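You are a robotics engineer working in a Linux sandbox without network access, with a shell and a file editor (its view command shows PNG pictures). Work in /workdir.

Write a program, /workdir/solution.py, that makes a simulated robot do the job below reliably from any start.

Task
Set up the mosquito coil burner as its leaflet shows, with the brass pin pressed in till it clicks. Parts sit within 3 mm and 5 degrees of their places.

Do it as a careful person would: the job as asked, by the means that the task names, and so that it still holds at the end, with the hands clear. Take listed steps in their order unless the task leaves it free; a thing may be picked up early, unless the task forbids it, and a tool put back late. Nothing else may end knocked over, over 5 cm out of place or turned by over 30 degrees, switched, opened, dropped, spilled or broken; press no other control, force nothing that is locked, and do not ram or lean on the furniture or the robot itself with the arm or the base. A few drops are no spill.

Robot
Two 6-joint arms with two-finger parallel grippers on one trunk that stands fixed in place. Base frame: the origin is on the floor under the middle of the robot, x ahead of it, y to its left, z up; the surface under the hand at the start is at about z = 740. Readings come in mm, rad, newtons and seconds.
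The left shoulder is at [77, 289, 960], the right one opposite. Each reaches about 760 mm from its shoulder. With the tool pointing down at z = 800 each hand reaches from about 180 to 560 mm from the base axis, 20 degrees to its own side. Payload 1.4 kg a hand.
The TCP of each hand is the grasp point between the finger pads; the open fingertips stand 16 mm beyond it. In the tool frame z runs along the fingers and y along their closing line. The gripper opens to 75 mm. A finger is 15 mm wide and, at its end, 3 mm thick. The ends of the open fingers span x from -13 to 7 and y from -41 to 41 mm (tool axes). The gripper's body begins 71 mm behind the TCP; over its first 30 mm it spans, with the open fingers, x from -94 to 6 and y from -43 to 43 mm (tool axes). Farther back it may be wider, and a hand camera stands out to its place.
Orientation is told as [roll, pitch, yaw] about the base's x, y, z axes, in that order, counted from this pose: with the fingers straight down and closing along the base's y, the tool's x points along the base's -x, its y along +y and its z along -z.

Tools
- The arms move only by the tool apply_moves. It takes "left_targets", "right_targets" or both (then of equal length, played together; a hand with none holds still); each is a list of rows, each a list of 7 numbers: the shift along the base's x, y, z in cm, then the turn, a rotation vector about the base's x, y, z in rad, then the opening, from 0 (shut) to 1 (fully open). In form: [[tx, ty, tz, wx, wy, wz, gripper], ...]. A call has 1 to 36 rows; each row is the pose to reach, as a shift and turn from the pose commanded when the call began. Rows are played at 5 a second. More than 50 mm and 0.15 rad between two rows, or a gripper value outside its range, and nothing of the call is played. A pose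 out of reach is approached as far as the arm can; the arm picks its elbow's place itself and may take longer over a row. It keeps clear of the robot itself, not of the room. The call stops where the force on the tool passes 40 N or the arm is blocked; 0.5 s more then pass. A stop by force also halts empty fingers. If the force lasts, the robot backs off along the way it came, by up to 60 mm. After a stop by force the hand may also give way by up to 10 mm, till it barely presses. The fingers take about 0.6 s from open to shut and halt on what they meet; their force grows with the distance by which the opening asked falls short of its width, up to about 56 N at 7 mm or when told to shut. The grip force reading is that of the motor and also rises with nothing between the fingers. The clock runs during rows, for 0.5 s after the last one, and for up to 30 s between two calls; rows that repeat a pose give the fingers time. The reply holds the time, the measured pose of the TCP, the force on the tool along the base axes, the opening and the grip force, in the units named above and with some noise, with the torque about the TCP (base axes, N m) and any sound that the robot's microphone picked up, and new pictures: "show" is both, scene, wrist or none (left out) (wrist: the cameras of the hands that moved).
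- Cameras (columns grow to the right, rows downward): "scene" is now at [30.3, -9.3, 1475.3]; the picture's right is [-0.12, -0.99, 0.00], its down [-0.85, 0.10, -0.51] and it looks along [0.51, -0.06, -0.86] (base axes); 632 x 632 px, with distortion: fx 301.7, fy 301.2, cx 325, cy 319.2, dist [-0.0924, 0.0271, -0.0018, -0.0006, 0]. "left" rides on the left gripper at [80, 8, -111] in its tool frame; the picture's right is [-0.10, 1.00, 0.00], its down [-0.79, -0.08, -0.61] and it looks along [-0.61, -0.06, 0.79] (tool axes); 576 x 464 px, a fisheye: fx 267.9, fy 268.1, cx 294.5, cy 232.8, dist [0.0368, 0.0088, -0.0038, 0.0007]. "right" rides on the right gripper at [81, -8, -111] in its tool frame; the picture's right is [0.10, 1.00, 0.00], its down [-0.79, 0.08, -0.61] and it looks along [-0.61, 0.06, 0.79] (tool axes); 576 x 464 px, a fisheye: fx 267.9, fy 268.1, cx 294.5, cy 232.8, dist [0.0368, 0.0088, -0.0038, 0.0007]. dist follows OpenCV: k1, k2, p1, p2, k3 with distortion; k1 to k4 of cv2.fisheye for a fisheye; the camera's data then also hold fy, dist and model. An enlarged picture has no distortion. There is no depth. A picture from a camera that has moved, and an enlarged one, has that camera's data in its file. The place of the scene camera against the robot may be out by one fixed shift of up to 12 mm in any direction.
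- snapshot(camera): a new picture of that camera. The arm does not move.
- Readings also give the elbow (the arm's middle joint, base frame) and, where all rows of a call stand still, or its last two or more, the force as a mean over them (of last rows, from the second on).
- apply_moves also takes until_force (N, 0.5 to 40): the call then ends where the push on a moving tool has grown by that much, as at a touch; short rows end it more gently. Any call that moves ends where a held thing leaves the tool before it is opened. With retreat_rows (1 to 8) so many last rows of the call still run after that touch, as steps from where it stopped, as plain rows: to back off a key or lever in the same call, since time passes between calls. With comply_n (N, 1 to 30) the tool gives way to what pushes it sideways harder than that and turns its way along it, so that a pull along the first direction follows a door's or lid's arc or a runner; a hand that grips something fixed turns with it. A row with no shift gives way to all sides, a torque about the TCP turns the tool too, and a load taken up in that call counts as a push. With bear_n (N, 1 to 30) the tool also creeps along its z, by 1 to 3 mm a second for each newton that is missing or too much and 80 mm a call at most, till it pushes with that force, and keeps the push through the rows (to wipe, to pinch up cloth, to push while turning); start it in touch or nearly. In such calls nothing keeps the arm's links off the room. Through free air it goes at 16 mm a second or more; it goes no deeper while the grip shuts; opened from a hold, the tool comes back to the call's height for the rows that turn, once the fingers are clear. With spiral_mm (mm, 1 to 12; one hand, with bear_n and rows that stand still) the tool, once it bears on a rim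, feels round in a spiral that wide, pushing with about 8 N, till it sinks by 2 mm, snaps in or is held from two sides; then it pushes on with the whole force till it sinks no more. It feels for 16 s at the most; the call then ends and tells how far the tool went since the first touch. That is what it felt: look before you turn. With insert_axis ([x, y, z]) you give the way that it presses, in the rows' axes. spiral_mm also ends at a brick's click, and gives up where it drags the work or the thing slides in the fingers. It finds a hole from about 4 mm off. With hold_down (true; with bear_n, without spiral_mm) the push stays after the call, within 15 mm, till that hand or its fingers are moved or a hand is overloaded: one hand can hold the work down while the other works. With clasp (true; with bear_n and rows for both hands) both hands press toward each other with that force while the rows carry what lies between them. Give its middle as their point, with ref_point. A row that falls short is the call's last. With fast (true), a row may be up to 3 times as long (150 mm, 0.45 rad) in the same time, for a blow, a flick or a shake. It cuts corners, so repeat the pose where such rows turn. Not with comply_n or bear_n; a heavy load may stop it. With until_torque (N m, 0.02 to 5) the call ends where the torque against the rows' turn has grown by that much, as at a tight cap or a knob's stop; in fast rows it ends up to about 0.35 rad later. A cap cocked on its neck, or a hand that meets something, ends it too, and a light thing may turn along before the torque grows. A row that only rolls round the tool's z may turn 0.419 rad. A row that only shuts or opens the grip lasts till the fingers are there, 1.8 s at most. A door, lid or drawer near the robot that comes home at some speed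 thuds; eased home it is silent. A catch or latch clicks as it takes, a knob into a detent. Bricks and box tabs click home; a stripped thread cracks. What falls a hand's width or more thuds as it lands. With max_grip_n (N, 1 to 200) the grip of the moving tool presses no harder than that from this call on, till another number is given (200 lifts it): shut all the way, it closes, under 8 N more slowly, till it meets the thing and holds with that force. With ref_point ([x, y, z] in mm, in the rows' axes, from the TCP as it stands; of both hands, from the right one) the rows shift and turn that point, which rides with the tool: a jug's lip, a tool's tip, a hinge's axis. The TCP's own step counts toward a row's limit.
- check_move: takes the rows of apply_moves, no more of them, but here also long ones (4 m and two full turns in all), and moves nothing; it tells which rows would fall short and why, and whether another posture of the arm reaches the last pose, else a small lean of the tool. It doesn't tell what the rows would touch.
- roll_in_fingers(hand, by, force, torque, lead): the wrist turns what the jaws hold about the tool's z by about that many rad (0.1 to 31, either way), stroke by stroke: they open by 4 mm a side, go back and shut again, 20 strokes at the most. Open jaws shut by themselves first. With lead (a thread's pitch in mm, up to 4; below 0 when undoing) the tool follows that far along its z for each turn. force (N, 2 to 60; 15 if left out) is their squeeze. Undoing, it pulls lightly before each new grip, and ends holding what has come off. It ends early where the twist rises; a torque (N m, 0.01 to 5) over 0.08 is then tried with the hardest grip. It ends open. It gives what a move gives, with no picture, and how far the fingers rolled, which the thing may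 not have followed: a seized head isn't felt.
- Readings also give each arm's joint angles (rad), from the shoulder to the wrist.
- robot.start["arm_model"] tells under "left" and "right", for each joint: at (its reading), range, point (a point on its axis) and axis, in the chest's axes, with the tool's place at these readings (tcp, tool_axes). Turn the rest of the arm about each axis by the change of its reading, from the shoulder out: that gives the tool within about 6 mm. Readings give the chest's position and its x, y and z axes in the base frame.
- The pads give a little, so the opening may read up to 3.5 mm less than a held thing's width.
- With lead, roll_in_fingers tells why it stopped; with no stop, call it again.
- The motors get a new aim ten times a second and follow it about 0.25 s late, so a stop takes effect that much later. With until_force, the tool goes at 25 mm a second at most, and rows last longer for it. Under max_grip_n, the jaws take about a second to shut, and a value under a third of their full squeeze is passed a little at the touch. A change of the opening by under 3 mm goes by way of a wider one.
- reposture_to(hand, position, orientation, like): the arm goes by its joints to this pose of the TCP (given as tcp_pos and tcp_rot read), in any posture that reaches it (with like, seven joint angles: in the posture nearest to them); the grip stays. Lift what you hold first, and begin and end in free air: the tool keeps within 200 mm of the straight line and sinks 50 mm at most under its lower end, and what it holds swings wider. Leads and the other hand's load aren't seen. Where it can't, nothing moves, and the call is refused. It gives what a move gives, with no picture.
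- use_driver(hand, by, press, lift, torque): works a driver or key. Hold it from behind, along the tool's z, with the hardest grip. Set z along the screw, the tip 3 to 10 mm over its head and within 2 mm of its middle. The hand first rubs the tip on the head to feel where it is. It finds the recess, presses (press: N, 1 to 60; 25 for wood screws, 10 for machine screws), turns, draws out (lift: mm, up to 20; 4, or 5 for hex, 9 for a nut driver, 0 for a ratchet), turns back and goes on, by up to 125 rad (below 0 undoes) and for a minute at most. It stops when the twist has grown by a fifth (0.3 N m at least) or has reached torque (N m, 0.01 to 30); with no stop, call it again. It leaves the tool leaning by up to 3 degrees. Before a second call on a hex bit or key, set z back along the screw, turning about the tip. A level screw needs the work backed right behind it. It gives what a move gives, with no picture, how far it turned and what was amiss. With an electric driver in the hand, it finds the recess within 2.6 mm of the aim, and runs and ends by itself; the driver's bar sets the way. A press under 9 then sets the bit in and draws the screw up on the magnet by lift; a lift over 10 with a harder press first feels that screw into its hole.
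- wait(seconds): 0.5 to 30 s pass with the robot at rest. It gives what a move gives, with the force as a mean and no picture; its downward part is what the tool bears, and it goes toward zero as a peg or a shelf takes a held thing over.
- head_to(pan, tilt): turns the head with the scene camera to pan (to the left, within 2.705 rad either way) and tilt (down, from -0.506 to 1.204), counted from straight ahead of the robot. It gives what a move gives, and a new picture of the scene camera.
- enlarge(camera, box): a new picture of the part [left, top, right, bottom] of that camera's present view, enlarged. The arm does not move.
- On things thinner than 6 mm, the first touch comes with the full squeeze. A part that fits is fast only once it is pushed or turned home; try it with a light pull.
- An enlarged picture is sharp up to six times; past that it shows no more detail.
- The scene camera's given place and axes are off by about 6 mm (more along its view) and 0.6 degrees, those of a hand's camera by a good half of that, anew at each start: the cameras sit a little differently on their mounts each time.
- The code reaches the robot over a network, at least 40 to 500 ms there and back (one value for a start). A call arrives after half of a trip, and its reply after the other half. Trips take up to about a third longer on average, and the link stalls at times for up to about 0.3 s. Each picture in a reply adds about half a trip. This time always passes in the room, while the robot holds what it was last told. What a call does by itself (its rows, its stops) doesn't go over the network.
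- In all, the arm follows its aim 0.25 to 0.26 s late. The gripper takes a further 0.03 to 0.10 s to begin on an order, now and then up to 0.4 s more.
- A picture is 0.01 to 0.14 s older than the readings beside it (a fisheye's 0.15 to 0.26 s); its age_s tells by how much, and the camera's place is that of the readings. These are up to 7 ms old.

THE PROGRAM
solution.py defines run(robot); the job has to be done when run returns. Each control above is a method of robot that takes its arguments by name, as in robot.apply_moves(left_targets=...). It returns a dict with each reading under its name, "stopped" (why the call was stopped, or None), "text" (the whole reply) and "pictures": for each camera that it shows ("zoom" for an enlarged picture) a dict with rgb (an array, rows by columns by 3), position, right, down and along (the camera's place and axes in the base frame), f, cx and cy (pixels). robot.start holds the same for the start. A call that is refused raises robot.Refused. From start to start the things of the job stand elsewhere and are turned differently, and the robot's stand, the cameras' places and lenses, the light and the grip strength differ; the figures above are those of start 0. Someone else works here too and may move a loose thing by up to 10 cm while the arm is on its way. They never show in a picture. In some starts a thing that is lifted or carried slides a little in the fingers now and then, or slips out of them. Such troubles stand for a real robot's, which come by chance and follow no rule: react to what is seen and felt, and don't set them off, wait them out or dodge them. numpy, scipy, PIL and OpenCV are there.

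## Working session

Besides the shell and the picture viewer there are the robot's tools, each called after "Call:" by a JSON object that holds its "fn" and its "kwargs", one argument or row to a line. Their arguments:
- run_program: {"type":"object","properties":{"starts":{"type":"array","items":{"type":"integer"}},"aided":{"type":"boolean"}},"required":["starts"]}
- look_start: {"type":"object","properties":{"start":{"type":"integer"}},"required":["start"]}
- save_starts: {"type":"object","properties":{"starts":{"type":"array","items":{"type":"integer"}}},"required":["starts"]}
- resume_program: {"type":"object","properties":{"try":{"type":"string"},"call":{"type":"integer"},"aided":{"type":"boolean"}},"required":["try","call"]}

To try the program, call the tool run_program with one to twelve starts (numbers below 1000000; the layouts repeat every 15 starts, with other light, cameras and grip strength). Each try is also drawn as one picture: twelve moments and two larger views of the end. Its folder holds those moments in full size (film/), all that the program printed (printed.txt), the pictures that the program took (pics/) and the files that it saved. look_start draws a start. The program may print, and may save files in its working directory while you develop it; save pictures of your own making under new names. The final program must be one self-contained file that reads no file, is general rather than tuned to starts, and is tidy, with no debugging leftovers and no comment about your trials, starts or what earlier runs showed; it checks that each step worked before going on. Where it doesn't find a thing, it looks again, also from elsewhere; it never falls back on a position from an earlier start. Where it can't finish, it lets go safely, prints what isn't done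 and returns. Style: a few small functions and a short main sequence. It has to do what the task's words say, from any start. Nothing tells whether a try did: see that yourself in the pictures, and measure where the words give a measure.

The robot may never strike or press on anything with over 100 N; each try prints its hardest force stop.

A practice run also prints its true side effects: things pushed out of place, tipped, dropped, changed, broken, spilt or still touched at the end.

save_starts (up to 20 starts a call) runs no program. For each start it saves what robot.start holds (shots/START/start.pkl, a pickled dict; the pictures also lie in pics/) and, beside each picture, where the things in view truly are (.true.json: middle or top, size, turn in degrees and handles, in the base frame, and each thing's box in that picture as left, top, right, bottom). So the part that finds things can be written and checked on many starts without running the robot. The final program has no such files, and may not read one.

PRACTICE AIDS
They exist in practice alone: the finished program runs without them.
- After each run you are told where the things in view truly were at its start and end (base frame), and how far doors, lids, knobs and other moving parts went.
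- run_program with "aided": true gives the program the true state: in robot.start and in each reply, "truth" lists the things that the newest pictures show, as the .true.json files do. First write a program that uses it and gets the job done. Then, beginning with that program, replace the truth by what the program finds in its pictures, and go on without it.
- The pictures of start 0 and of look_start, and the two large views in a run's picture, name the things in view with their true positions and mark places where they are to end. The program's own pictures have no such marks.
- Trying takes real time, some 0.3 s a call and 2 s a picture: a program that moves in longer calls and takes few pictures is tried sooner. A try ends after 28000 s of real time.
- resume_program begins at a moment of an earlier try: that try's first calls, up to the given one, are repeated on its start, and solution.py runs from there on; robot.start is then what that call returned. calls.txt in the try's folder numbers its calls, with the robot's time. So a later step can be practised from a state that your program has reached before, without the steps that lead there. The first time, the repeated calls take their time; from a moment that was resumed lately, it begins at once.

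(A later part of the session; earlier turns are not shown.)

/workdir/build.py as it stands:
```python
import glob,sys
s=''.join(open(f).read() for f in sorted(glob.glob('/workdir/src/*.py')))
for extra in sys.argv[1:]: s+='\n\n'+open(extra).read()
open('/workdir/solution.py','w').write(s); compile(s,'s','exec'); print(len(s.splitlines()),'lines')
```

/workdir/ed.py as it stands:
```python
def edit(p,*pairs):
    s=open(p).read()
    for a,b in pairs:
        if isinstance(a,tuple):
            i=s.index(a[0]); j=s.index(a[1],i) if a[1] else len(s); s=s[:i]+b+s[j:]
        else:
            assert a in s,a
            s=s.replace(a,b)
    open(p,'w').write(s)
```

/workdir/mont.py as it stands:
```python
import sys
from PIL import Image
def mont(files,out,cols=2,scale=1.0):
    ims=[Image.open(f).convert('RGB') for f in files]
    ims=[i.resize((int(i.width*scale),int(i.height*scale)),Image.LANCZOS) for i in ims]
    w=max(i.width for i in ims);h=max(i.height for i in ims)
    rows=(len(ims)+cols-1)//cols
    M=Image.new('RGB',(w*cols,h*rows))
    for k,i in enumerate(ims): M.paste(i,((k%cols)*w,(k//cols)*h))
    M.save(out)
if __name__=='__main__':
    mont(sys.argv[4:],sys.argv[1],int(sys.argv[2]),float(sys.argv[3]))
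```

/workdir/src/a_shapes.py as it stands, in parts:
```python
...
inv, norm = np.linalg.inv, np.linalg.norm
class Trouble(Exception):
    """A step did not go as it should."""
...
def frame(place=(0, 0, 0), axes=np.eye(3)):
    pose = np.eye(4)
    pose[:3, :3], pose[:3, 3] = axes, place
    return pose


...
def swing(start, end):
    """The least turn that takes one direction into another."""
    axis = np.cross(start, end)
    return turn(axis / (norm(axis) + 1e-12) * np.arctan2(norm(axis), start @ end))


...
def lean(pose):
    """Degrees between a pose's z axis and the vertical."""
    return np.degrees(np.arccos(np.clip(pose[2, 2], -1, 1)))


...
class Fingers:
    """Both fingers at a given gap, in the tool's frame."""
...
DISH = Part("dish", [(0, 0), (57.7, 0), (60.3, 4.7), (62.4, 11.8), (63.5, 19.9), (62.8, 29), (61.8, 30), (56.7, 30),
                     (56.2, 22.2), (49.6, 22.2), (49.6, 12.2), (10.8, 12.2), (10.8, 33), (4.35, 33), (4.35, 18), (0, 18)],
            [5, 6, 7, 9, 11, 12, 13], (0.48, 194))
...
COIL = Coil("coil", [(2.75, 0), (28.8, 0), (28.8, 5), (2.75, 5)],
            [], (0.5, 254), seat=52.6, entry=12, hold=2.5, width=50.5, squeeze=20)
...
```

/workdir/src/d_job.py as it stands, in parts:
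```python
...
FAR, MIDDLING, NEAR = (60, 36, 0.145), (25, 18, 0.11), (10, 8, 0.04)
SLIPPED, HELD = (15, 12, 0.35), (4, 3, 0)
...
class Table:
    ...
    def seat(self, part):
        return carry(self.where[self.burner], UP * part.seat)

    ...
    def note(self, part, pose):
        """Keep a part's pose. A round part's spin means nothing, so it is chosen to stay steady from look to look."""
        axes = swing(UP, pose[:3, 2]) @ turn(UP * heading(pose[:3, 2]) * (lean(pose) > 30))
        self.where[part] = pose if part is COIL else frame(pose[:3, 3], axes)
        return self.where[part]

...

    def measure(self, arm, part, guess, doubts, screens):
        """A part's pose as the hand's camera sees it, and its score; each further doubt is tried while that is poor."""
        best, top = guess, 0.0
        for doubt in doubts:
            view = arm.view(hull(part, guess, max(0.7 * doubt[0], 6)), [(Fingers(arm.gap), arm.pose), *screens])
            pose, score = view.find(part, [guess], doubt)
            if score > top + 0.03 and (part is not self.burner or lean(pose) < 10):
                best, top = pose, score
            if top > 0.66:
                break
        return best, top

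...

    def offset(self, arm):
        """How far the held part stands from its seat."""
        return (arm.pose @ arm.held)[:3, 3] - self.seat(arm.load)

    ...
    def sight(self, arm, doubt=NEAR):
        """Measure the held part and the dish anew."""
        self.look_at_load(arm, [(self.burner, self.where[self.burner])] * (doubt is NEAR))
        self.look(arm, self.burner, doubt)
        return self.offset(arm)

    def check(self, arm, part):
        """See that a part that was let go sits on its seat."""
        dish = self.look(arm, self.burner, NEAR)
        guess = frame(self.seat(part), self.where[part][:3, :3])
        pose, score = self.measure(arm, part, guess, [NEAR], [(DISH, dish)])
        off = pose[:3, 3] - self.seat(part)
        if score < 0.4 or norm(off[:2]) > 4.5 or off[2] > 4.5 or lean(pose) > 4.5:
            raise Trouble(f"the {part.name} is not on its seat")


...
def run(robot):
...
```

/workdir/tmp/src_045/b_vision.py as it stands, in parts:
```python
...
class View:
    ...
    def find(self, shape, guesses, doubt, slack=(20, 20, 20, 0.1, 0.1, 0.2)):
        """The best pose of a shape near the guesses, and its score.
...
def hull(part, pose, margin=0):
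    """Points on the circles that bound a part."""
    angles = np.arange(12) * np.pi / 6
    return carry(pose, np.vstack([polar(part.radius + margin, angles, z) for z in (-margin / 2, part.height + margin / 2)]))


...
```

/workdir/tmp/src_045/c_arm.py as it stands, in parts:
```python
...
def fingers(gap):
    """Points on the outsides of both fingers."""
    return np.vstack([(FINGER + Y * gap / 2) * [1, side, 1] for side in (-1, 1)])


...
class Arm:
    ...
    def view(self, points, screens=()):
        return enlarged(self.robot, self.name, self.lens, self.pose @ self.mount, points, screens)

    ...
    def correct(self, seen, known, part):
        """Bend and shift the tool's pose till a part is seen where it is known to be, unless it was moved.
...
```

```bash
cd /workdir && ./lg 237 | cut -c1-130
```

```text
/workdir/runs/050_start237
clear []
FIT pin after call 205
survey []
 plan left fits True at [462. 32. 780.] lean 108 tilt 58 q [0.91 1.01 1.59 0.35 2.37 -1.87]
 plan left fits True at [462. 30. 780.] lean 109 tilt -54 q [0.82 0.81 1.74 0.01 2.46 0.88]
pick ['left', 'pin']
 settle [435.9 19.9 809. ] miss [-1. -0.7 -4.4] F [0.3 0.7 -0.9] gap 45.6 t 537.6
 settle [435.9 19.9 791. ] miss [0.9 -2.2 -0.5] F [-0.5 0.1 0.4] gap 45.6 t 543.5
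 settle [435.9 19.9 779.1] miss [1.2 -1.5 1.8] F [0.1 0.1 0.1] gap 45.6 t 549.6
the pin is not where it was
clear []
FIT pin after call 235
survey []
 plan left fits True at [462. 32. 780.] lean 108 tilt 58 q [0.93 1. 1.67 0.31 2.38 -1.84]
 plan left fits True at [462. 30. 780.] lean 109 tilt 59 q [0.91 0.95 1.7 0.22 2.36 -1.97]
pick ['left', 'pin']
 settle [436. 20.1 809.2] miss [-2.9 0.7 -1. ] F [0.1 -0.3 0. ] gap 45.6 t 606.8
 settle [436. 20.2 791.2] miss [0.9 0.5 0.1] F [0.2 0.8 0.9] gap 45.6 t 611.5
 settle [436.1 20.2 779.2] miss [1.8 0.6 8.1] F [-1.2 0.4 2.4] gap 45.6 t 616.5
 settle [436. 20.1 779.1] miss [1.2 -0.6 6.8] F [-1.5 0.4 3.3] gap 45.8 t 620.8
 settle [436. 20.1 779.2] miss [1.3 -0.6 7.2] F [-2.4 0.6 3.6] gap 45.8 t 625.2
 settle [436. 20.1 779.1] miss [0.8 -0.6 6.6] F [-3.2 0.7 4.5] gap 45.8 t 629.5
 grip (0, 40) force 35.2 F [-0.7 -0.4 4.7] gap 24.4 t 632.4
 OFF [-7.61 -12.59 18.15] lean 109.0 held [-6.06 0.13 13.72] bend [-2.6 2.6 -2. ] [-30. 6. 1.]
lift ['left']
 settle [436. 22.8 803.9] miss [-2.3 -1.2 -15.9] F [0.7 -0.4 -0.2] gap 24.2 t 641.1
insert ['left', 'pin']
hover ['left', 'pin']
 !! call 273 apply_moves heard None stopped stopped in row 12 (left hand): the held thing left the tool; the commanded pose is now
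the left arm was stopped: stopped in row 12 (left hand): the held thing left the tool; the commanded pose is now the measured one
clear []
 grip (16.0,) force 0.1 F [0.1 0.5 0.1] gap 16.0 t 649.2
FIT pin after call 277
survey []
 plan right fits True at [490. 47. 773.] lean 90 tilt 50 q [0.38 1.13 1.18 0.62 0.95 1.93]
 plan right fits True at [489. 47. 774.] lean 94 tilt 54 q [0.4 1.16 1.08 0.68 0.95 1.94]
pick ['right', 'pin']
 settle [492.7 19.3 810.6] miss [-1.5 -1.7 -7.4] F [1.1 0.8 -0.6] gap 45.4 t 708.8
 settle [492.7 19.3 792.6] miss [-0.1 -1.6 -0.1] F [0.3 0.3 -0.3] gap 45.4 t 713.3
 settle [492.8 19.3 780.6] miss [1.9 2.2 8.4] F [0.5 -0.7 1.7] gap 45.2 t 718.2
 settle [492.7 19.3 780.6] miss [1.4 2.5 7.9] F [-0.9 -0.8 3.5] gap 45.2 t 722.7
 settle [492.7 19.3 780.6] miss [2.2 1.7 7.6] F [1.4 -0.3 4.3] gap 45.4 t 727.0
 settle [492.7 19.3 780.6] miss [1.5 0.9 7. ] F [-1.9 -1.2 2.6] gap 45.2 t 731.4
 grip (0, 40) force 34.9 F [-0.8 0.1 3.2] gap 24.4 t 734.5
lift ['right']
 settle [496.4 19.6 804.4] miss [-1. -3.3 -16.3] F [-1.4 0.2 1.2] gap 24.4 t 740.2
insert ['right', 'pin']
hover ['right', 'pin']
 OFF [1.97 5.92 38.19] lean 1.2 held [-0.9 -0.09 17.18] bend [1.1 2.9 -1.3] [-13. -7. -4.]
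 settle [457.8 36.5 823.8] miss [-6.7 -6.4 -12.7] F [-1.4 -1.1 -0.3] gap 24.4 t 759.4
 OFF [-7.72 -6.38 18.65] lean 1.6 held [-0.91 -0.11 17.29] bend [1.1 2.9 -1.3] [-14. -7. -4.]
 settle [457.7 36.5 809.8] miss [1.4 0.2 -2.5] F [0.1 0. -0.3] gap 24.4 t 764.2
 OFF [0.58 1.05 15.26] lean 0.3 held [-0.95 -0.1 17.36] bend [1.1 2.9 -1.3] [-15. -6. -3.]
 settle [457.7 36.4 809.9] miss [-1.6 -0.9 -4. ] F [0.4 0. -0.1] gap 24.4 t 768.9
 OFF [-2.86 -2.02 12.68] lean 2.4 held [-0.2 -0.11 16.76] bend [1.1 2.8 -1.2] [-15. -6. -4.]
 settle [458.1 36.8 809.6] miss [0.5 -0.2 0.9] F [1.1 1. -1. ] gap 24.4 t 773.5
 OFF [1.29 -0.79 18.41] lean 0.2 held [-0.31 -0.07 16.94] bend [1.1 2.8 -1.3] [-14. -7. -4.]
 settle [458. 36.6 809.6] miss [-0.4 -1.3 0.1] F [-0.6 0.1 -1.1] gap 24.4 t 778.2
 OFF [0.17 -2.48 17.49] lean 0.2 held [-0.29 -0.08 16.93] bend [1.1 2.9 -1.3] [-14. -8. -4.]
 settle [458. 36.7 809.6] miss [0.9 0. 0.9] F [-0.4 0.7 -0.5] gap 24.4 t 782.9
 OFF [0.87 0.52 18.62] lean 0.1 held [-0.28 -0.08 16.94] bend [1.1 2.9 -1.3] [-14. -7. -4.]
 settle [457.4 36.2 802.6] miss [-1.2 1.6 1.2] F [-0.1 0.2 0.5] gap 24.2 t 789.2
 settle [457.4 36.2 800.1] miss [0.5 2.7 3. ] F [0.4 0.6 0.6] gap 24.2 t 793.5
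 settle [457.4 36.2 797.6] miss [2.2 4.8 5.1] F [-0.9 -0.6 -0.1] gap 24.2 t 797.9
 OFF [1.57 3.6 11.23] lean 1.4 held [0.56 -0.15 15.79] bend [1.2 2.8 -1.4] [-14. -8. -4.]
lift ['right']
 settle [460. 40.7 821. ] miss [0.3 2.5 1.1] F [0.3 0.1 -1.4] gap 24.2 t 804.7
hover ['right', 'pin']
 OFF [-5.64 1.53 33.54] lean 1.1 held [-0.43 -0.03 17.18] bend [1.1 3. -1.3] [-15. -5. -4.]
 settle [457.8 36.4 823.7] miss [-0.2 0.2 -1.4] F [0.9 -0.3 -0.1] gap 24.2 t 816.0
 OFF [0.34 -0.68 30.12] lean 0.2 held [-0.46 -0.05 17.28] bend [1.1 3. -1.3] [-14. -6. -4.]
 settle [457.7 36.3 809.7] miss [-0.1 -0.7 -1.3] F [-0.8 -0.2 -1.2] gap 24.2 t 821.0
 OFF [0.34 -1.07 16.43] lean 0.2 held [-0.59 -0.05 17.48] bend [1.1 2.9 -1.3] [-14. -7. -4.]
 settle [457.6 36.2 809.7] miss [-1.4 -0. -0.1] F [0. 0.4 -0.7] gap 24.2 t 825.6
 OFF [-1.26 -0.35 17.27] lean 0.2 held [-0.49 -0.02 17.35] bend [1.1 2.8 -1.3] [-14. -7. -4.]
 settle [457.7 36.3 809.7] miss [0.2 -0.1 0.1] F [0.5 0.4 0.1] gap 24.2 t 830.1
 OFF [-0.54 -0.56 17.46] lean 0.3 held [-0.1 -0.05 16.82] bend [1.1 2.9 -1.3] [-14. -7. -4.]
 settle [457.6 36.2 802.7] miss [0.3 0.9 1.4] F [1.2 0.4 -1.9] gap 24.2 t 836.5
 settle [457.6 36.2 800.2] miss [-0.8 0.2 0.5] F [-1.3 -1. -0.1] gap 24.2 t 840.8
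 settle [457.6 36.2 797.7] miss [-0.1 -0.9 1.4] F [-1.4 -0.4 -0.5] gap 24.2 t 845.1
 OFF [-0.71 -0.69 7.64] lean 0.1 held [-0.46 -0.08 17.2 ] bend [1.1 2.8 -1.3] [-15. -7. -4.]
 settle [457.7 36.4 791.1] miss [-0.1 -0.5 4.7] F [-2.5 -1.7 0.9] gap 24.0 t 850.9
 OFF [-0.47 -0.49 3.72] lean 0.3 held [-0.59 -0.1 17.36] bend [1.1 2.8 -1.3] [-15. -7. -4.]
press ['right']
 !! call 373 apply_moves heard snap stopped stopped in row 9 (right hand): the arm was blocked; the commanded pose is now the meas
 push 0 F [-0.6 -0.8 1.3] gap 23.8 t 858.2
 OFF [-1.41 -0.85 0.19] lean 0.9 held [-0.36 -0.11 17.56] bend [1.1 2.7 -1.3] [-15. -7. -3.]
release ['right']
 grip (45.8,) force 0.0 F [-0.1 -0.6 -0.8] gap 46.0 t 860.9
 settle [455.8 35.9 814.7] miss [-1. -0.4 -1.3] F [-0.3 -0.2 1. ] gap 46.0 t 866.1
check ['right', 'pin']
 CHECK [-0.45 -0.53 -0.19] 0.4 0.79
clear []
Traceback (most recent call last):
 File "solution.py", line 1061, in run
 try: _run(_Proxy(robot))
 ~~~~^^^^^^^^^^^^^^^
 File "solution.py", line 966, in run
 job.fit(job.table.loose[0])
 ~~~~~~~^^^^^^^^^^^^^^^^^^^^
 File "solution.py", line 1067, in _fit6
 if part is COIL: raise SystemError('stop')
 ^^^^^^^^^^^^^^^^^^^^^^^^^
SystemError: stop
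```

```bash
cd /workdir && d=runs/050_start237; grep -n '#\|not where' $d/log.txt | sed -n 1,30p | cut -c1-120; python3 - <<'E'
import re,subprocess
L=open('/workdir/runs/050_start237/log.txt').read().split('\n')
i=[k for k,l in enumerate(L) if 'not where' in l][0]
n=[int(re.match(r'\s+#(\d+)',l)[1]) for l in L[:i] if re.match(r'\s+#(\d+)',l)][-8:]
subprocess.run(['python3','mont.py','tmp/m.jpg','4','0.7']+[f'runs/050_start237/v{k:03d}.jpg' for k in n])
E
```

```text
4:      #1 dish 0.87 at [469.   44.9 740. ] lean 0.3 moved [-1.   6.9  8.3] 0.5s
5:      #2 pin 0.56 at [448.4  43.9 778.8] lean 0.4 moved [-15.6  13.9  52.1] 0.2s
6:      #3 pin 0.69 at [492.3  46.7 745. ] lean 47.5 moved [45.1 16.7 10.2] 0.3s
7:      #4 pin 0.76 at [469.7  32.  765.3] lean 103.6 moved [27.2  2.  17.2] 0.3s
8:      #5 pin 0.70 at [482.2  33.1 749.5] lean 118.0 moved [ 36.4   3.1 -10.1] 0.3s
9:      #6 pin 0.33 at [498.6 286.7 735.8] lean 0.6 moved [-13.4  -3.3   9.2] 0.2s
10:      #7 pin 0.41 at [531.4 269.4 759.4] lean 55.4 moved [ 36.2 -20.6  24.6] 0.3s
11:      #8 pin 0.41 at [568.8 274.8 735.1] lean 92.4 moved [ 78.3 -15.2 -13.1] 0.3s
12:      #9 pin 0.42 at [490.9 239.7 810. ] lean 119.9 moved [ -2.8 -50.3  50.4] 0.3s
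13:      #10 pin 0.59 at [ 397.6 -235.9  771.5] lean 1.5 moved [-26.4  14.1  44.8] 0.2s
14:      #11 pin 0.59 at [ 425.1 -264.4  744. ] lean 54.7 moved [ 17.9 -14.4   9.1] 0.3s
15:      #12 pin 0.54 at [ 419.2 -246.9  741.8] lean 91.4 moved [16.7  3.1 -6.4] 0.3s
16:      #13 pin 0.69 at [ 405.2 -243.1  774.5] lean 124.5 moved [-0.6  6.9 14.9] 0.3s
17:      #14 pin 0.58 at [ 408.6 -242.6  750.4] lean 2.0 moved [-25.4 -34.6  23.7] 0.2s
18:      #15 pin 0.54 at [ 435.3 -230.6  754.2] lean 47.5 moved [ 18.2 -22.6  19.4] 0.3s
19:      #16 pin 0.52 at [ 402.7 -237.4  770.2] lean 92.2 moved [ -9.8 -29.4  22. ] 0.3s
20:      #17 pin 0.59 at [ 430.  -261.5  728.5] lean 122.0 moved [ 14.2 -53.5 -31.1] 0.3s
21:      #18 pin 0.56 at [458.9  43.7 762.1] lean 1.3 moved [23.8 21.4  9.7] 0.2s
22:      #19 pin 0.68 at [503.5  42.7 727.3] lean 47.2 moved [ 85.2  20.4 -33.3] 0.3s
23:      #20 pin 0.59 at [469.4  32.1 766.1] lean 93.0 moved [55.8  9.8 -7.8] 0.3s
24:      #21 pin 0.67 at [469.3  50.6 761.1] lean 123.4 moved [ 52.4  28.3 -24.2] 0.3s
25:      #22 pin 0.69 at [526.7  51.9 671.8] lean 19.3 moved [ 67.2  21.9 -55.3] 0.3s
26:      #23 pin 0.65 at [493.   48.1 730.3] lean 23.3 moved [37.7 18.1  1.7] 0.3s
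27:      #24 pin 0.70 at [501.   47.8 722.9] lean 37.5 moved [49.6 17.8 -7.9] 0.3s
28:      #25 pin 0.68 at [494.   47.1 741.3] lean 46.0 moved [46.  17.1  7.5] 0.3s
29:      #26 pin 0.68 at [513.9  48.7 722.4] lean 59.7 moved [ 68.5  18.7 -15.1] 0.3s
30:      #27 pin 0.72 at [432.8  17.3 765.3] lean 72.7 moved [-10.8 -12.7  23.7] 0.3s
31:      #28 pin 0.57 at [496.1  54.6 700.6] lean 86.6 moved [ 53.5  24.6 -45.3] 0.3s
32:      #29 pin 0.86 at [462.1  31.6 778.6] lean 108.4 moved [19.5  1.6 28.2] 0.3s
33:      #30 pin 0.86 at [462.1  31.6 778.6] lean 108.4 moved [18.6  1.6 23.8] 0.3s
```

View /workdir/tmp/m.jpg

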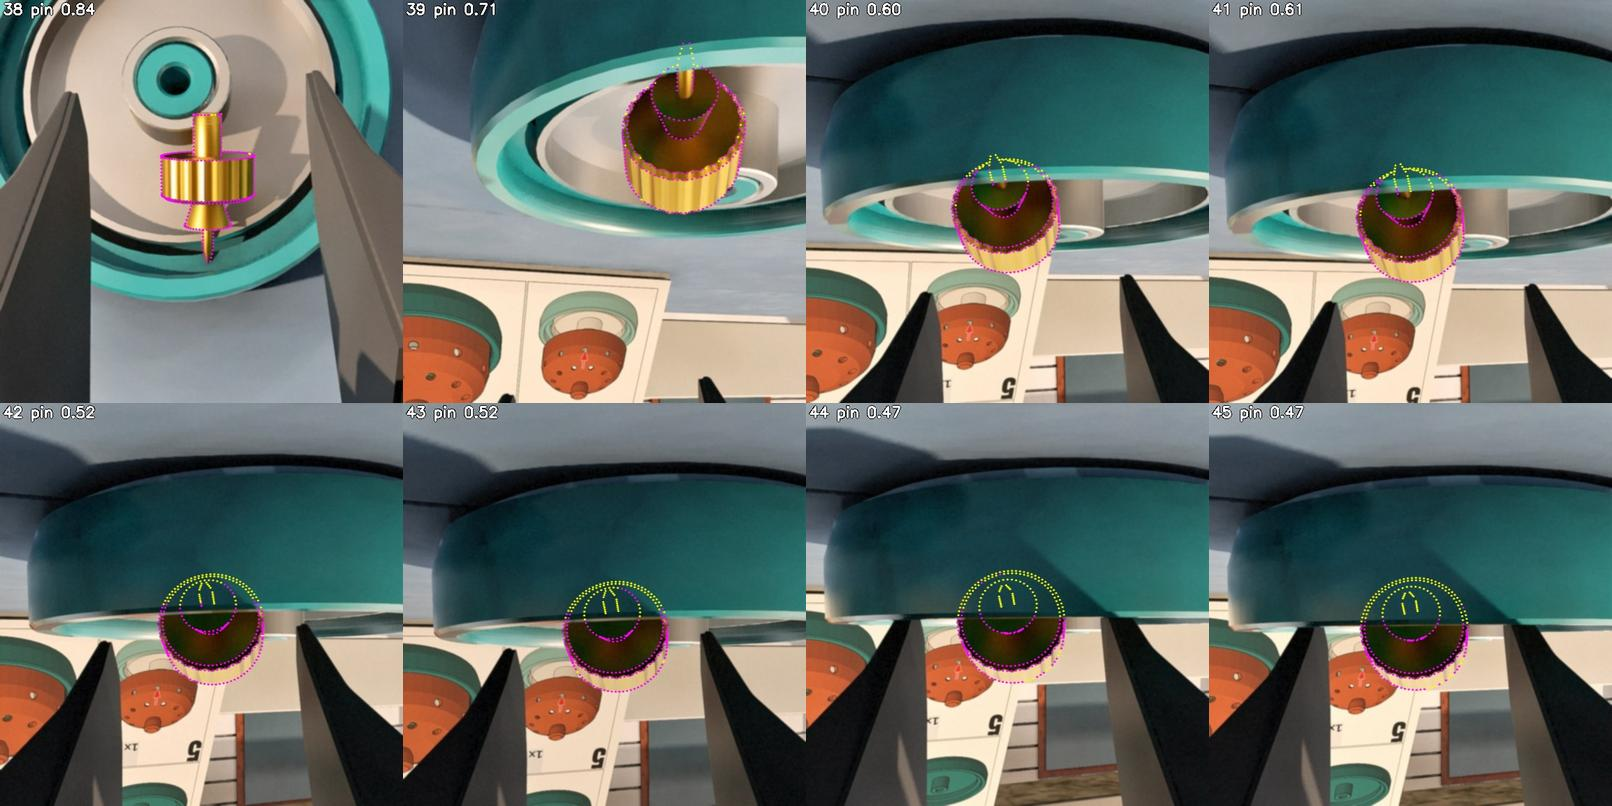

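```bash
cd /workdir && python3 - <<'E'
from ed import edit
edit('src/d_job.py',(('    def measure(self, arm, part, guess, doubts, screens):','    def offset(self, arm):'),'''    def measure(self, arm, part, guess, *doubts):
        """A part's pose as the hand's camera sees it, and its score. A poor fit is tried again with the next doubt."""
        best, top, screens = guess, 0.0, [(Fingers(arm.gap), arm.pose)]
        if part is not self.burner:
            screens.append((DISH if part in self.burner.placed else self.burner, self.where[self.burner]))
        elif arm.load:
            screens.append((arm.load, arm.pose @ arm.held))
        for doubt in doubts:
            pose, score = arm.view(hull(part, guess, max(0.7 * doubt[0], 6)), screens).find(part, [guess], doubt)
            if score > top + 0.03 and (part is not self.burner or lean(pose) < 10):
                best, top = pose, score
            if top > 0.66:
                break
        return best, top

    def look(self, arm, part, doubt):
        """Measure a part on the table."""
        pose, score = self.measure(arm, part, self.where[part], doubt, MIDDLING)
        if score < (0.58 if doubt is FAR else 0.5):
            raise Trouble(f"the {part.name} is not where it was")
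        return self.note(part, arm.correct(pose, self.where[part], part))

    def look_at_load(self, arm):
        """Measure how the part lies in the fingers."""
        part, guess = arm.load, arm.pose @ arm.held
        pose, score = self.measure(arm, part, guess, HELD, SLIPPED)
        if score < 0.5:
            raise Trouble(f"the {part.name} has shifted in the fingers")
        axes = pose[:3, :3] if part is COIL else swing(guess[:3, 2], pose[:3, 2]) @ guess[:3, :3]
        arm.held = inv(arm.pose) @ frame(pose[:3, 3], axes)

'''),
('''        self.look_at_load(arm, [(self.burner, self.where[self.burner])] * (doubt is NEAR))
''','''        self.look_at_load(arm)
'''),
('''        dish = self.look(arm, self.burner, NEAR)
        guess = frame(self.seat(part), self.where[part][:3, :3])
        pose, score = self.measure(arm, part, guess, [NEAR], [(DISH, dish)])
''','''        self.look(arm, self.burner, NEAR)
        pose, score = self.measure(arm, part, frame(self.seat(part), self.where[part][:3, :3]), NEAR)
'''))
E
python3 build.py x_dbg.py
```

```text
1063 lines
```

Call:
{"fn": "run_program", "kwargs": {
  "starts": [49,50,51,52,53,54,55,56,57,58,59,62]
}}

```text
start 49: the program ran to its end; ended at 443 s after 191 calls; force stops 0; side effects: none; picture: runs/051_start49/film.png
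truly, at the start (base frame, mm): burner dish middle [359.0, 15.0, 756.0], turned -29.0 degrees; ash pan middle [502.0, 179.0, 750.0], turned -92.0 degrees; mosquito coil middle [606.0, -127.0, 778.0], turned -98.0 degrees; burner cover middle [660.0, 184.0, 780.0], turned -33.0 degrees; coil pin middle [496.0, -214.0, 761.0], turned -71.0 degrees; coil rest middle [572.0, -122.0, 761.0], turned -98.0 degrees; new drag disc middle [470.0, -430.0, 744.0], turned -90.0 degrees
truly, at the end (base frame, mm): burner dish middle [359.0, 15.0, 756.0], turned -29.0 degrees; ash pan middle [360.0, 14.0, 762.0], turned -119.0 degrees; mosquito coil middle [359.0, 14.0, 795.0], turned -60.0 degrees; burner cover middle [358.0, 15.0, 802.0], turned -66.0 degrees; coil pin middle [359.0, 14.0, 783.0], turned -37.0 degrees; new drag disc middle [470.0, -430.0, 744.0], turned -90.0 degrees
Done: the burner is set up.

start 50: the program ran to its end; ended at 460 s after 217 calls; force stops 0; side effects: none; picture: runs/051_start50/film.png
truly, at the start (base frame, mm): burner dish middle [447.0, -42.0, 756.0], turned 33.0 degrees; ash pan middle [599.0, 226.0, 750.0], turned 70.0 degrees; mosquito coil middle [556.0, -270.0, 778.0], turned -106.0 degrees; burner cover middle [630.0, 11.0, 780.0], turned 95.0 degrees; coil pin middle [299.0, -199.0, 761.0], turned -167.0 degrees; coil rest middle [522.0, -260.0, 761.0], turned -106.0 degrees
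truly, at the end (base frame, mm): burner dish middle [447.0, -42.0, 756.0], turned 33.0 degrees; ash pan middle [448.0, -43.0, 762.0], turned 23.0 degrees; mosquito coil middle [448.0, -42.0, 795.0], turned -75.0 degrees; burner cover middle [446.0, -41.0, 802.0], turned 80.0 degrees; coil pin middle [447.0, -42.0, 782.0], turned -157.0 degrees; new drag disc middle [470.0, -530.0, 744.0], turned -90.0 degrees; coil rest middle [520.0, -259.0, 761.0], turned -106.0 degrees
the left arm was stopped: stopped in row 7 (left hand): the held thing left the tool; the commanded pose is now the measured one
Done: the burner is set up.

start 51: the program ran to its end; ended at 568 s after 262 calls; force stops 0; side effects: none; picture: runs/051_start51/film.png
truly, at the start (base frame, mm): burner dish middle [400.0, 83.0, 756.0], turned -5.0 degrees; ash pan middle [494.0, 351.0, 750.0], turned -92.0 degrees; mosquito coil middle [498.0, -50.0, 778.0], turned -87.0 degrees; burner cover middle [658.0, -52.0, 780.0], turned -3.0 degrees; coil pin middle [505.0, -199.0, 761.0], turned 96.0 degrees; coil rest middle [463.0, -52.0, 761.0], turned -87.0 degrees; new drag disc middle [470.0, -330.0, 744.0], turned -90.0 degrees; reel spool middle [610.0, -305.0, 765.0], turned -90.0 degrees
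truly, at the end (base frame, mm): burner dish middle [400.0, 84.0, 756.0], turned -5.0 degrees; ash pan middle [401.0, 84.0, 762.0], turned -131.0 degrees; mosquito coil middle [401.0, 84.0, 795.0], turned -51.0 degrees; burner cover middle [400.0, 84.0, 802.0], turned 13.0 degrees; coil pin middle [400.0, 84.0, 783.0], turned -119.0 degrees; new drag disc middle [470.0, -330.0, 744.0], turned -90.0 degrees; scrap tray middle [490.0, -680.0, 751.0], turned -90.0 degrees
the right arm was stopped: stopped in row 5 (right hand): the held thing left the tool; the commanded pose is now the measured one
the pin needs a new grip
the right arm was stopped: stopped in row 18 (right hand): the held thing left the tool; the commanded pose is now the measured one
Done: the burner is set up.

start 52: the program ran to its end; ended at 464 s after 216 calls; force stops 0; side effects: none; picture: runs/051_start52/film.png
truly, at the start (base frame, mm): burner dish middle [447.0, 72.0, 756.0], turned 59.0 degrees; ash pan middle [652.0, 34.0, 750.0], turned -28.0 degrees; mosquito coil middle [489.0, -120.0, 778.0], turned -86.0 degrees; burner cover middle [521.0, 356.0, 780.0], turned 94.0 degrees; coil pin middle [530.0, 237.0, 761.0], turned -179.0 degrees; coil rest middle [454.0, -122.0, 761.0], turned -86.0 degrees; new drag disc middle [470.0, -380.0, 744.0], turned -90.0 degrees; reel spool middle [610.0, -355.0, 765.0], turned -90.0 degrees
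truly, at the end (base frame, mm): burner dish middle [447.0, 72.0, 756.0], turned 59.0 degrees; ash pan middle [446.0, 73.0, 762.0], turned -12.0 degrees; mosquito coil middle [446.0, 73.0, 795.0], turned -62.0 degrees; burner cover middle [446.0, 73.0, 802.0], turned 56.0 degrees; coil pin middle [447.0, 72.0, 782.0], turned 146.0 degrees; new drag disc middle [470.0, -380.0, 744.0], turned -90.0 degrees; scrap tray middle [490.0, -730.0, 751.0], turned -90.0 degrees
Done: the burner is set up.

start 53: the program ran to its end; ended at 523 s after 230 calls; force stops 0; side effects: none; picture: runs/051_start53/film.png
truly, at the start (base frame, mm): burner dish middle [417.0, 41.0, 756.0], turned -45.0 degrees; ash pan middle [427.0, 251.0, 750.0], turned -119.0 degrees; mosquito coil middle [460.0, -145.0, 778.0], turned -116.0 degrees; burner cover middle [634.0, 256.0, 780.0], turned -43.0 degrees; coil pin middle [569.0, 83.0, 761.0], turned -67.0 degrees; coil rest middle [429.0, -130.0, 761.0], turned -116.0 degrees
truly, at the end (base frame, mm): burner dish middle [418.0, 41.0, 756.0], turned -45.0 degrees; ash pan middle [418.0, 41.0, 762.0], turned -143.0 degrees; mosquito coil middle [418.0, 42.0, 795.0], turned -53.0 degrees; burner cover middle [418.0, 41.0, 802.0], turned -75.0 degrees; new drag disc middle [470.0, -430.0, 744.0], turned -90.0 degrees
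the left arm was stopped: stopped in row 10 (left hand): the held thing left the tool; the commanded pose is now the measured one
Done: the burner is set up.

start 54: the program ran to its end; ended at 395 s after 192 calls; force stops 0; side effects: none; picture: runs/051_start54/film.png
truly, at the start (base frame, mm): burner dish middle [486.0, 47.0, 756.0], turned -153.0 degrees; ash pan middle [351.0, 210.0, 750.0], turned 178.0 degrees; mosquito coil middle [510.0, -99.0, 778.0], turned -94.0 degrees; burner cover middle [586.0, 313.0, 780.0], turned -141.0 degrees; coil pin middle [610.0, 16.0, 761.0], turned 33.0 degrees; new drag disc middle [470.0, -380.0, 744.0], turned -90.0 degrees; reel spool middle [610.0, -355.0, 765.0], turned -90.0 degrees; scrap tray middle [490.0, -730.0, 751.0], turned -90.0 degrees; coil rest middle [475.0, -96.0, 761.0], turned -94.0 degrees; pressure plate middle [680.0, -455.0, 746.0], turned -90.0 degrees
truly, at the end (base frame, mm): burner dish middle [486.0, 47.0, 756.0], turned -153.0 degrees; ash pan middle [487.0, 46.0, 762.0], turned 163.0 degrees; mosquito coil middle [486.0, 47.0, 796.0], turned -56.0 degrees; burner cover middle [485.0, 48.0, 802.0], turned -174.0 degrees; new drag disc middle [470.0, -380.0, 744.0], turned -90.0 degrees; scrap tray middle [490.0, -730.0, 751.0], turned -90.0 degrees
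Done: the burner is set up.

start 55: the program ran to its end; ended at 412 s after 203 calls; force stops 0; side effects: none; picture: runs/051_start55/film.png
truly, at the start (base frame, mm): burner dish middle [418.0, -11.0, 756.0], turned -140.0 degrees; ash pan middle [535.0, 232.0, 750.0], turned 132.0 degrees; mosquito coil middle [574.0, -287.0, 778.0], turned -111.0 degrees; burner cover middle [615.0, -68.0, 780.0], turned -157.0 degrees; coil pin middle [394.0, -183.0, 761.0], turned -1.0 degrees; coil rest middle [542.0, -275.0, 761.0], turned -111.0 degrees; new drag disc middle [470.0, -530.0, 744.0], turned -90.0 degrees
truly, at the end (base frame, mm): burner dish middle [418.0, -11.0, 756.0], turned -140.0 degrees; ash pan middle [418.0, -12.0, 762.0], turned 100.0 degrees; mosquito coil middle [419.0, -10.0, 795.0], turned -67.0 degrees; burner cover middle [417.0, -11.0, 802.0], turned -145.0 degrees; coil pin middle [418.0, -11.0, 783.0], turned 19.0 degrees; new drag disc middle [470.0, -530.0, 744.0], turned -90.0 degrees; coil rest middle [542.0, -273.0, 761.0], turned -110.0 degrees
Done: the burner is set up.

start 56: the program ran to its end; ended at 385 s after 190 calls; force stops 0; side effects: none; picture: runs/051_start56/film.png
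truly, at the start (base frame, mm): burner dish middle [413.0, -31.0, 756.0], turned -133.0 degrees; ash pan middle [395.0, 206.0, 750.0], turned 4.0 degrees; mosquito coil middle [426.0, -195.0, 778.0], turned -50.0 degrees; burner cover middle [588.0, 97.0, 780.0], turned 14.0 degrees; coil pin middle [605.0, -194.0, 761.0], turned -67.0 degrees; new drag disc middle [470.0, -530.0, 744.0], turned -90.0 degrees; coil rest middle [399.0, -217.0, 761.0], turned -50.0 degrees; reel spool middle [610.0, -505.0, 765.0], turned -90.0 degrees
truly, at the end (base frame, mm): burner dish middle [413.0, -31.0, 756.0], turned -133.0 degrees; ash pan middle [414.0, -30.0, 762.0], turned -33.0 degrees; mosquito coil middle [414.0, -31.0, 795.0], turned -69.0 degrees; burner cover middle [413.0, -29.0, 802.0], turned -8.0 degrees; new drag disc middle [470.0, -530.0, 744.0], turned -90.0 degrees; coil rest middle [397.0, -216.0, 761.0], turned -49.0 degrees
Done: the burner is set up.

start 57: the program ran to its end; ended at 462 s after 211 calls; force stops 0; side effects: none; picture: runs/051_start57/film.png
truly, at the start (base frame, mm): burner dish middle [487.0, 48.0, 756.0], turned 173.0 degrees; ash pan middle [638.0, 14.0, 750.0], turned 20.0 degrees; mosquito coil middle [426.0, -237.0, 778.0], turned -76.0 degrees; burner cover middle [519.0, 245.0, 780.0], turned 5.0 degrees; coil pin middle [422.0, -127.0, 761.0], turned -41.0 degrees; coil rest middle [392.0, -246.0, 761.0], turned -76.0 degrees; new drag disc middle [470.0, -530.0, 744.0], turned -90.0 degrees
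truly, at the end (base frame, mm): burner dish middle [487.0, 48.0, 756.0], turned 173.0 degrees; ash pan middle [488.0, 48.0, 762.0], turned 15.0 degrees; mosquito coil middle [488.0, 49.0, 795.0], turned -53.0 degrees; burner cover middle [487.0, 49.0, 802.0], turned -18.0 degrees; coil pin middle [487.0, 48.0, 782.0], turned -27.0 degrees; new drag disc middle [470.0, -530.0, 744.0], turned -90.0 degrees; coil rest middle [392.0, -245.0, 761.0], turned -75.0 degrees
no way to reach the ash pan
Done: the burner is set up.

start 58: the program ran to its end; ended at 461 s after 198 calls; force stops 0; side effects: none; picture: runs/051_start58/film.png
truly, at the start (base frame, mm): burner dish middle [419.0, 19.0, 756.0], turned 50.0 degrees; ash pan middle [506.0, 227.0, 750.0], turned -116.0 degrees; mosquito coil middle [475.0, -178.0, 778.0], turned -84.0 degrees; burner cover middle [716.0, 66.0, 780.0], turned -73.0 degrees; coil pin middle [596.0, -258.0, 761.0], turned -130.0 degrees; new drag disc middle [520.0, -480.0, 744.0], turned -90.0 degrees; coil rest middle [440.0, -182.0, 761.0], turned -84.0 degrees; reel spool middle [660.0, -455.0, 765.0], turned -90.0 degrees
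truly, at the end (base frame, mm): burner dish middle [419.0, 19.0, 756.0], turned 50.0 degrees; ash pan middle [419.0, 19.0, 762.0], turned -146.0 degrees; mosquito coil middle [420.0, 19.0, 795.0], turned -60.0 degrees; burner cover middle [419.0, 20.0, 802.0], turned -93.0 degrees; coil pin middle [419.0, 19.0, 783.0], turned -92.0 degrees; new drag disc middle [520.0, -480.0, 744.0], turned -90.0 degrees; coil rest middle [440.0, -181.0, 761.0], turned -83.0 degrees
Done: the burner is set up.

start 59: the program ran to its end; ended at 476 s after 219 calls; force stops 0; side effects: none; picture: runs/051_start59/film.png
truly, at the start (base frame, mm): burner dish middle [501.0, 27.0, 756.0], turned 143.0 degrees; ash pan middle [509.0, 257.0, 750.0], turned -66.0 degrees; mosquito coil middle [489.0, -135.0, 778.0], turned -68.0 degrees; burner cover middle [702.0, 12.0, 780.0], turned 32.0 degrees; coil pin middle [334.0, -226.0, 761.0], turned 69.0 degrees; new drag disc middle [520.0, -480.0, 744.0], turned -90.0 degrees; coil rest middle [457.0, -148.0, 761.0], turned -68.0 degrees; reel spool middle [660.0, -455.0, 765.0], turned -90.0 degrees
truly, at the end (base frame, mm): burner dish middle [501.0, 27.0, 756.0], turned 143.0 degrees; ash pan middle [501.0, 27.0, 762.0], turned -92.0 degrees; mosquito coil middle [502.0, 27.0, 795.0], turned -52.0 degrees; burner cover middle [502.0, 27.0, 802.0], turned 31.0 degrees; coil pin middle [501.0, 27.0, 783.0], turned 98.0 degrees; new drag disc middle [520.0, -480.0, 744.0], turned -90.0 degrees
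Done: the burner is set up.

start 62: the program ran to its end; ended at 451 s after 205 calls; force stops 0; side effects: none; picture: runs/051_start62/film.png
truly, at the start (base frame, mm): burner dish middle [411.0, -25.0, 756.0], turned -2.0 degrees; ash pan middle [387.0, 170.0, 750.0], turned 54.0 degrees; mosquito coil middle [629.0, -164.0, 778.0], turned -91.0 degrees; burner cover middle [604.0, 169.0, 780.0], turned 80.0 degrees; coil pin middle [500.0, 94.0, 761.0], turned 156.0 degrees; coil rest middle [594.0, -164.0, 761.0], turned -91.0 degrees; new drag disc middle [470.0, -430.0, 744.0], turned -90.0 degrees
truly, at the end (base frame, mm): burner dish middle [411.0, -25.0, 756.0], turned -2.0 degrees; ash pan middle [412.0, -26.0, 762.0], turned 29.0 degrees; mosquito coil middle [411.0, -25.0, 795.0], turned -64.0 degrees; burner cover middle [411.0, -24.0, 802.0], turned 51.0 degrees; coil pin middle [411.0, -25.0, 782.0], turned 92.0 degrees; new drag disc middle [470.0, -430.0, 744.0], turned -90.0 degrees
Done: the burner is set up.
```

```bash
cd /workdir; head -50 runs/051_start57/log.txt | sed 's/  */ /g' | cut -c1-130; for s in 50 51 53; do echo == $s; grep -B7 '!!.*left the tool' runs/051_start$s/log.txt | sed 's/  */ /g' | cut -c1-130; done
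```

```text
clear []
 #1 fingers 0.96 at [314.7 115.9 964.5] lean 179.4 moved [-0.1 -0.8 2.9] 0.1s
 glide [200. 480. 960.] miss [-1.1 0.8 0.4] F [-0.7 0.3 0.3] gap 75.2 t 4.7
 #2 fingers 0.98 at [ 347.3 -183.6 964. ] lean 178.9 moved [-2.6 -0.9 1.9] 0.1s
 glide [ 200. -480. 960.] miss [ 0.2 -1.1 0.9] F [0.3 0.6 0.5] gap 75.2 t 8.9
FIT ash pan after call 4
survey []
 #3 dish 0.86 at [485.7 41.6 755.7] lean 0.5 moved [-16.3 -2.4 10.2] 0.3s
 #4 ash pan 0.81 at [636.2 8.9 741.5] lean 0.5 moved [-5.8 -1.1 5.2] 0.4s
 #5 pin 0.84 at [ 428.1 -135.9 729.5] lean 0.8 moved [-3.9 0.1 4.7] 0.1s
 #6 pin 0.58 at [ 434.3 -149.3 732.5] lean 50.6 moved [ 19.2 -13.3 -0.5] 0.3s
 #7 pin 0.54 at [ 454.8 -143.6 676.7] lean 93.1 moved [ 44.3 -7.6 -69.6] 0.2s
 #8 pin 0.59 at [ 434.9 -138.1 729. ] lean 122.1 moved [ 21.1 -2.1 -28.7] 0.2s
 #9 coil 0.92 at [ 428.2 -244.2 775.1] lean 0.4 moved [-15.8 7.8 31.3] 0.7s
 #10 cover 0.84 at [519.2 240.2 732.4] lean 1.4 moved [-16.8 -9.8 26.1] 0.4s
 plan right fits True at [637. 9. 740.] lean 0 tilt 45 q [ 0.46 1.26 0.86 0.25 1.41 -0.16]
 glide [632. 4.5 825.6] miss [ 1.9 -1.6 1.5] F [-1.1 -1.2 0. ] gap 52.0 t 23.4
 #11 ash pan 0.86 at [628.5 102.7 752.3] lean 2.8 moved [-8.9 93.7 12.3] 6.0s
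no way to reach the ash pan
clear []
 glide [630.8 -1.5 830.5] miss [ 0.2 -1.1 -2.2] F [ 0.7 -0.3 -0.2] gap 52.0 t 29.1
 glide [ 200. -480. 960.] miss [ 0.9 -0.7 -1.6] F [ 1. -0.6 -0.5] gap 52.0 t 36.4
FIT ash pan after call 15
survey []
 #12 dish 0.86 at [485.8 41.6 740. ] lean 0.5 moved [-16.2 -2.4 10.2] 0.8s
 #13 ash pan 0.83 at [627.1 87.3 740. ] lean 0.5 moved [-2.9 -0.7 3.7] 0.4s
 #14 pin 0.84 at [ 428.2 -135.9 729.4] lean 0.8 moved [-3.8 0.1 4.5] 0.2s
 #15 pin 0.58 at [ 434.6 -149.2 732.1] lean 50.3 moved [ 19.4 -13.2 -0.9] 0.3s
 #16 pin 0.54 at [ 453.5 -143.3 678.8] lean 92.6 moved [ 43. -7.3 -67.5] 0.3s
 #17 pin 0.59 at [ 434.1 -137.7 730.6] lean 122.0 moved [ 20.3 -1.7 -27.2] 0.3s
 #18 coil 0.91 at [ 425.3 -242.4 780.1] lean 0.4 moved [-18.7 9.6 36.3] 1.0s
 #19 cover 0.84 at [519.3 240.3 732.2] lean 1.3 moved [-18.7 -9.7 25.9] 0.2s
 plan left fits True at [627. 87. 740.] lean 0 tilt 30 q [0.38 1.27 0.72 0.64 1.68 0.19]
 glide [622.1 88.2 863.2] miss [-0.1 -0.6 2. ] F [-0.8 0. 0.3] gap 52.0 t 49.9
 glide [622.1 88.2 827.2] miss [-1.5 0. -3.9] F [ 3.4 -1.3 0.2] gap 52.0 t 51.4
 #20 ash pan 0.75 at [629.5 95.1 741.8] lean 0.8 moved [2.4 7.8 1.8] 3.2s
 plan left fits True at [627. 87. 740.] lean 0 tilt 45 q [ 0.35 1.03 1.32 0.01 1.57 -0.01]
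 glide [617.6 81.4 865.6] miss [-0.3 0.3 -0.8] F [-0.7 0.4 -0.2] gap 52.0 t 56.9
 glide [620.4 89.8 865.6] miss [ 0.4 -0.3 -3.2] F [-0.1 -0.3 -0.3] gap 52.0 t 58.6
 glide [620.4 89.8 805.6] miss [ 1.6 -1.4 4.1] F [0.3 0.2 0.2] gap 52.0 t 60.3
 #21 ash pan 0.69 at [627.9 89.6 739.6] lean 1.4 moved [ 0.8 2.2 -0.4] 1.0s
pick ['left', 'ash pan']
 settle [620.4 89.8 790.6] miss [ 0.2 0.2 -2.1] F [ 1. -0.1 0.2] gap 52.0 t 65.8
 #22 ash pan 0.70 at [626.9 86.9 740.2] lean 0.0 moved [-0.1 -0.5 0.2] 0.2s
 settle [620.4 89.8 772.6] miss [ 0.2 -0.1 1.1] F [ 0.6 -0.3 -0.1] gap 52.0 t 70.6
 #23 ash pan 0.70 at [626.7 87.5 739.7] lean 0.1 moved [-0.3 0.1 -0.3] 0.2s
 settle [620.4 89.8 760.6] miss [-0.5 -0.8 0.6] F [ 0.7 -0.9 -0.4] gap 52.0 t 75.7
 #24 ash pan 0.76 at [627.1 86.2 740.3] lean 0.1 moved [ 0. -1.1 0.3] 0.4s
 grip (0, 25) force 22.8 F [ 1.4 -0.5 0.4] gap 30.8 t 78.9
lift ['left']
== 50
 #15 ash pan 0.75 at [593.3 232.8 739.9] lean 0.1 moved [-0.3 -0.1 -0.1] 0.3s
 grip (0, 25) force 23.2 F [-0.5 0.7 0.2] gap 30.8 t 43.2
lift ['left']
 settle [588.4 233.9 780.4] miss [-5.9 1.2 -6.8] F [ 1.8 0.1 -1.6] gap 30.8 t 48.6
 #16 ash pan 0.68 at [587.7 234.1 751.1] lean 0.8 moved [ 0.6 -0.1 0. ] 0.2s
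insert ['left', 'ash pan']
hover ['left', 'ash pan']
 !! call 25 apply_moves heard None stopped stopped in row 7 (left hand): the held thing left the tool; the commanded pose is now t
== 51
 #40 pin 0.85 at [ 503.5 -206.6 739.8] lean 0.1 moved [-0.2 0.4 -0.2] 0.1s
 grip (0, 40) force 32.1 F [0.1 0.6 0.6] gap 24.5 t 131.7
lift ['right']
 settle [ 499.2 -208.2 788.7] miss [-2.9 -1.3 -3.2] F [-0.3 0.1 -0.3] gap 24.5 t 137.1
 #41 pin 0.85 at [ 500.7 -208.6 754.8] lean 0.7 moved [ 0.5 -0.3 0.1] 0.1s
insert ['right', 'pin']
hover ['right', 'pin']
 !! call 69 apply_moves heard None stopped stopped in row 5 (right hand): the held thing left the tool; the commanded pose is now 
--
set_down ['right']
 plan right fits False at [ 439. -224. 753.] lean 90 tilt 90 q [0.22 0.9 1.41 0.79 1.57 0.06]
 plan right fits False at [ 479. -223. 753.] lean 90 tilt 100 q [0.21 0.87 1.44 0.61 1.58 0.06]
 plan right fits False at [ 399. -224. 753.] lean 90 tilt 80 q [0.24 0.94 1.38 0.95 1.56 0.05]
 plan right fits False at [ 519. -223. 753.] lean 90 tilt 105 q [0.19 0.94 1.32 0.58 1.59 0.05]
 plan right fits True at [ 368. -238. 753.] lean 90 tilt 60 q [ 0.48 1.07 1.3 1.19 1.8 -0.47]
 glide [ 524.7 -247.3 798.9] miss [-3.1 -0.5 -5.2] F [ 0.3 0.3 -1.4] gap 24.8 t 202.4
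 !! call 98 apply_moves heard None stopped stopped in row 18 (right hand): the held thing left the tool; the commanded pose is now
== 53
 grip (0, 40) force 38.9 F [-1.3 -0.4 0.3] gap 24.7 t 153.2
lift ['left']
 settle [556.5 74. 790.5] miss [-3.3 1.3 -6.1] F [-0.6 -0.5 0.1] gap 24.7 t 159.0
 #43 pin 0.84 at [557.5 73. 752.5] lean 0.8 moved [ 0.6 -1.1 0.7] 0.1s
insert ['left', 'pin']
hover ['left', 'pin']
 glide [553.2 75.3 820.3] miss [-2.1 0.7 -6.1] F [ 1.3 0. -1.1] gap 24.7 t 161.2
 !! call 73 apply_moves heard None stopped stopped in row 10 (left hand): the held thing left the tool; the commanded pose is now 
```

```bash
cd /workdir && cat x_inj.py; grep -l 'left the tool' runs/*/log.txt | wc -l; for f in runs/0[2-5]*/log.txt; do awk -v f=$f '/^FIT/{p=$2} /^(hover|set_down|lift|release|press|pick)/{w=$1} /^  !!.*left the tool/{print f,p,w}' $f; done | awk '{print $2,$3}' | sort | uniq -c; grep -c INJ runs/*/log.txt | grep -v ':0'
```

```text
# ---- development: injected drops
import json as _json
_CFG=_json.load(open('/workdir/tmp/inject.json'))
_hover=Job.hover
def _hover2(self,arm,part):
    todo=_CFG.get('drop',{})
    if part.name in todo:
        lo,hi=todo.pop(part.name)
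        rng=np.random.default_rng(int(abs(_S['start']['left_tcp_pos'][0])*10)+len(todo)+_CFG.get('seed',0))
        f=max(0,rng.uniform(lo,hi)); table=self.table
        print('INJECT drop',part.name,round(f,2)); _b.print('INJECT drop',part.name,round(f,2))
        if f>0:
            cost, pose = best_spin(arm, part, arm.held, frame(table.seat(part)), table.things(part))
            safe = max([part.entry + 30] + [p.seat + p.height + 24 - part.seat for p in table.burner.placed])
            goal=self.aim(arm,pose@inv(arm.held),safe)
            q0,q1=arm.joints,arm.solve(goal)[0]; mid=arm.forward(q0+(q1-q0)*f)[0]
            mid[2,3]=max(goal[2,3],arm.pose[2,3])
            self.travel(arm,mid)
        print('INJECT at',(arm.pose@arm.held)[:3,3])
        arm.grip(part.width+14); arm.glide(raised(arm.pose,45),20); arm.grip(0)
        raise Trouble('injected drop')
    return _hover(self,arm,part)
Job.hover=_hover2
_aim=Job.aim
def _aim2(self,arm,spin,height):
    pose=_aim(self,arm,spin,height)
    off=_CFG.get('offset',{}).get(arm.load.name)
    if off and height<arm.load.entry+7: pose=frame(off)@pose
    return pose
Job.aim=_aim2
_release=Job.release
def _release2(self,arm):
    _CFG.get('offset',{}).pop(arm.load.name,None); return _release(self,arm)
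Job.release=_release2

_check=Table.check
def _check2(self,arm,part):
    try: _check(self,arm,part)
    finally:
        if part is COVER and _CFG.get('headcheck'):
            J=_S['job']
            arm.glide(frame(arm.pose[:3,3],attitude(arm.bearing(arm.pose[:3,3]),0.45)),20)
            try: self.look(arm,self.burner,MIDDLING); _check(self,arm,part)
            except Trouble as e: print('second',e)
            J.clear(); self.survey(); raise SystemError('stop here')
Table.check=_check2
_i3=Job.__init__
def _init3(self,robot): _i3(self,robot); _S['job']=self
Job.__init__=_init3
12
      5 ash hover
      2 ash lift
      1 ash pick
      3 cover hover
      4 pin hover
      1 pin lift
      1 pin set_down
runs/032_start30/log.txt:6
runs/032_start31/log.txt:6
runs/032_start32/log.txt:6
runs/032_start33/log.txt:6
runs/038_start46/log.txt:6
runs/038_start47/log.txt:6
runs/038_start48/log.txt:8
```

```bash
cd /workdir && echo '{"drop":{"coil":[-0.1,0.85]}}' > tmp/inject.json && python3 build.py x_dbg.py x_inj.py
```

```text
1114 lines
```

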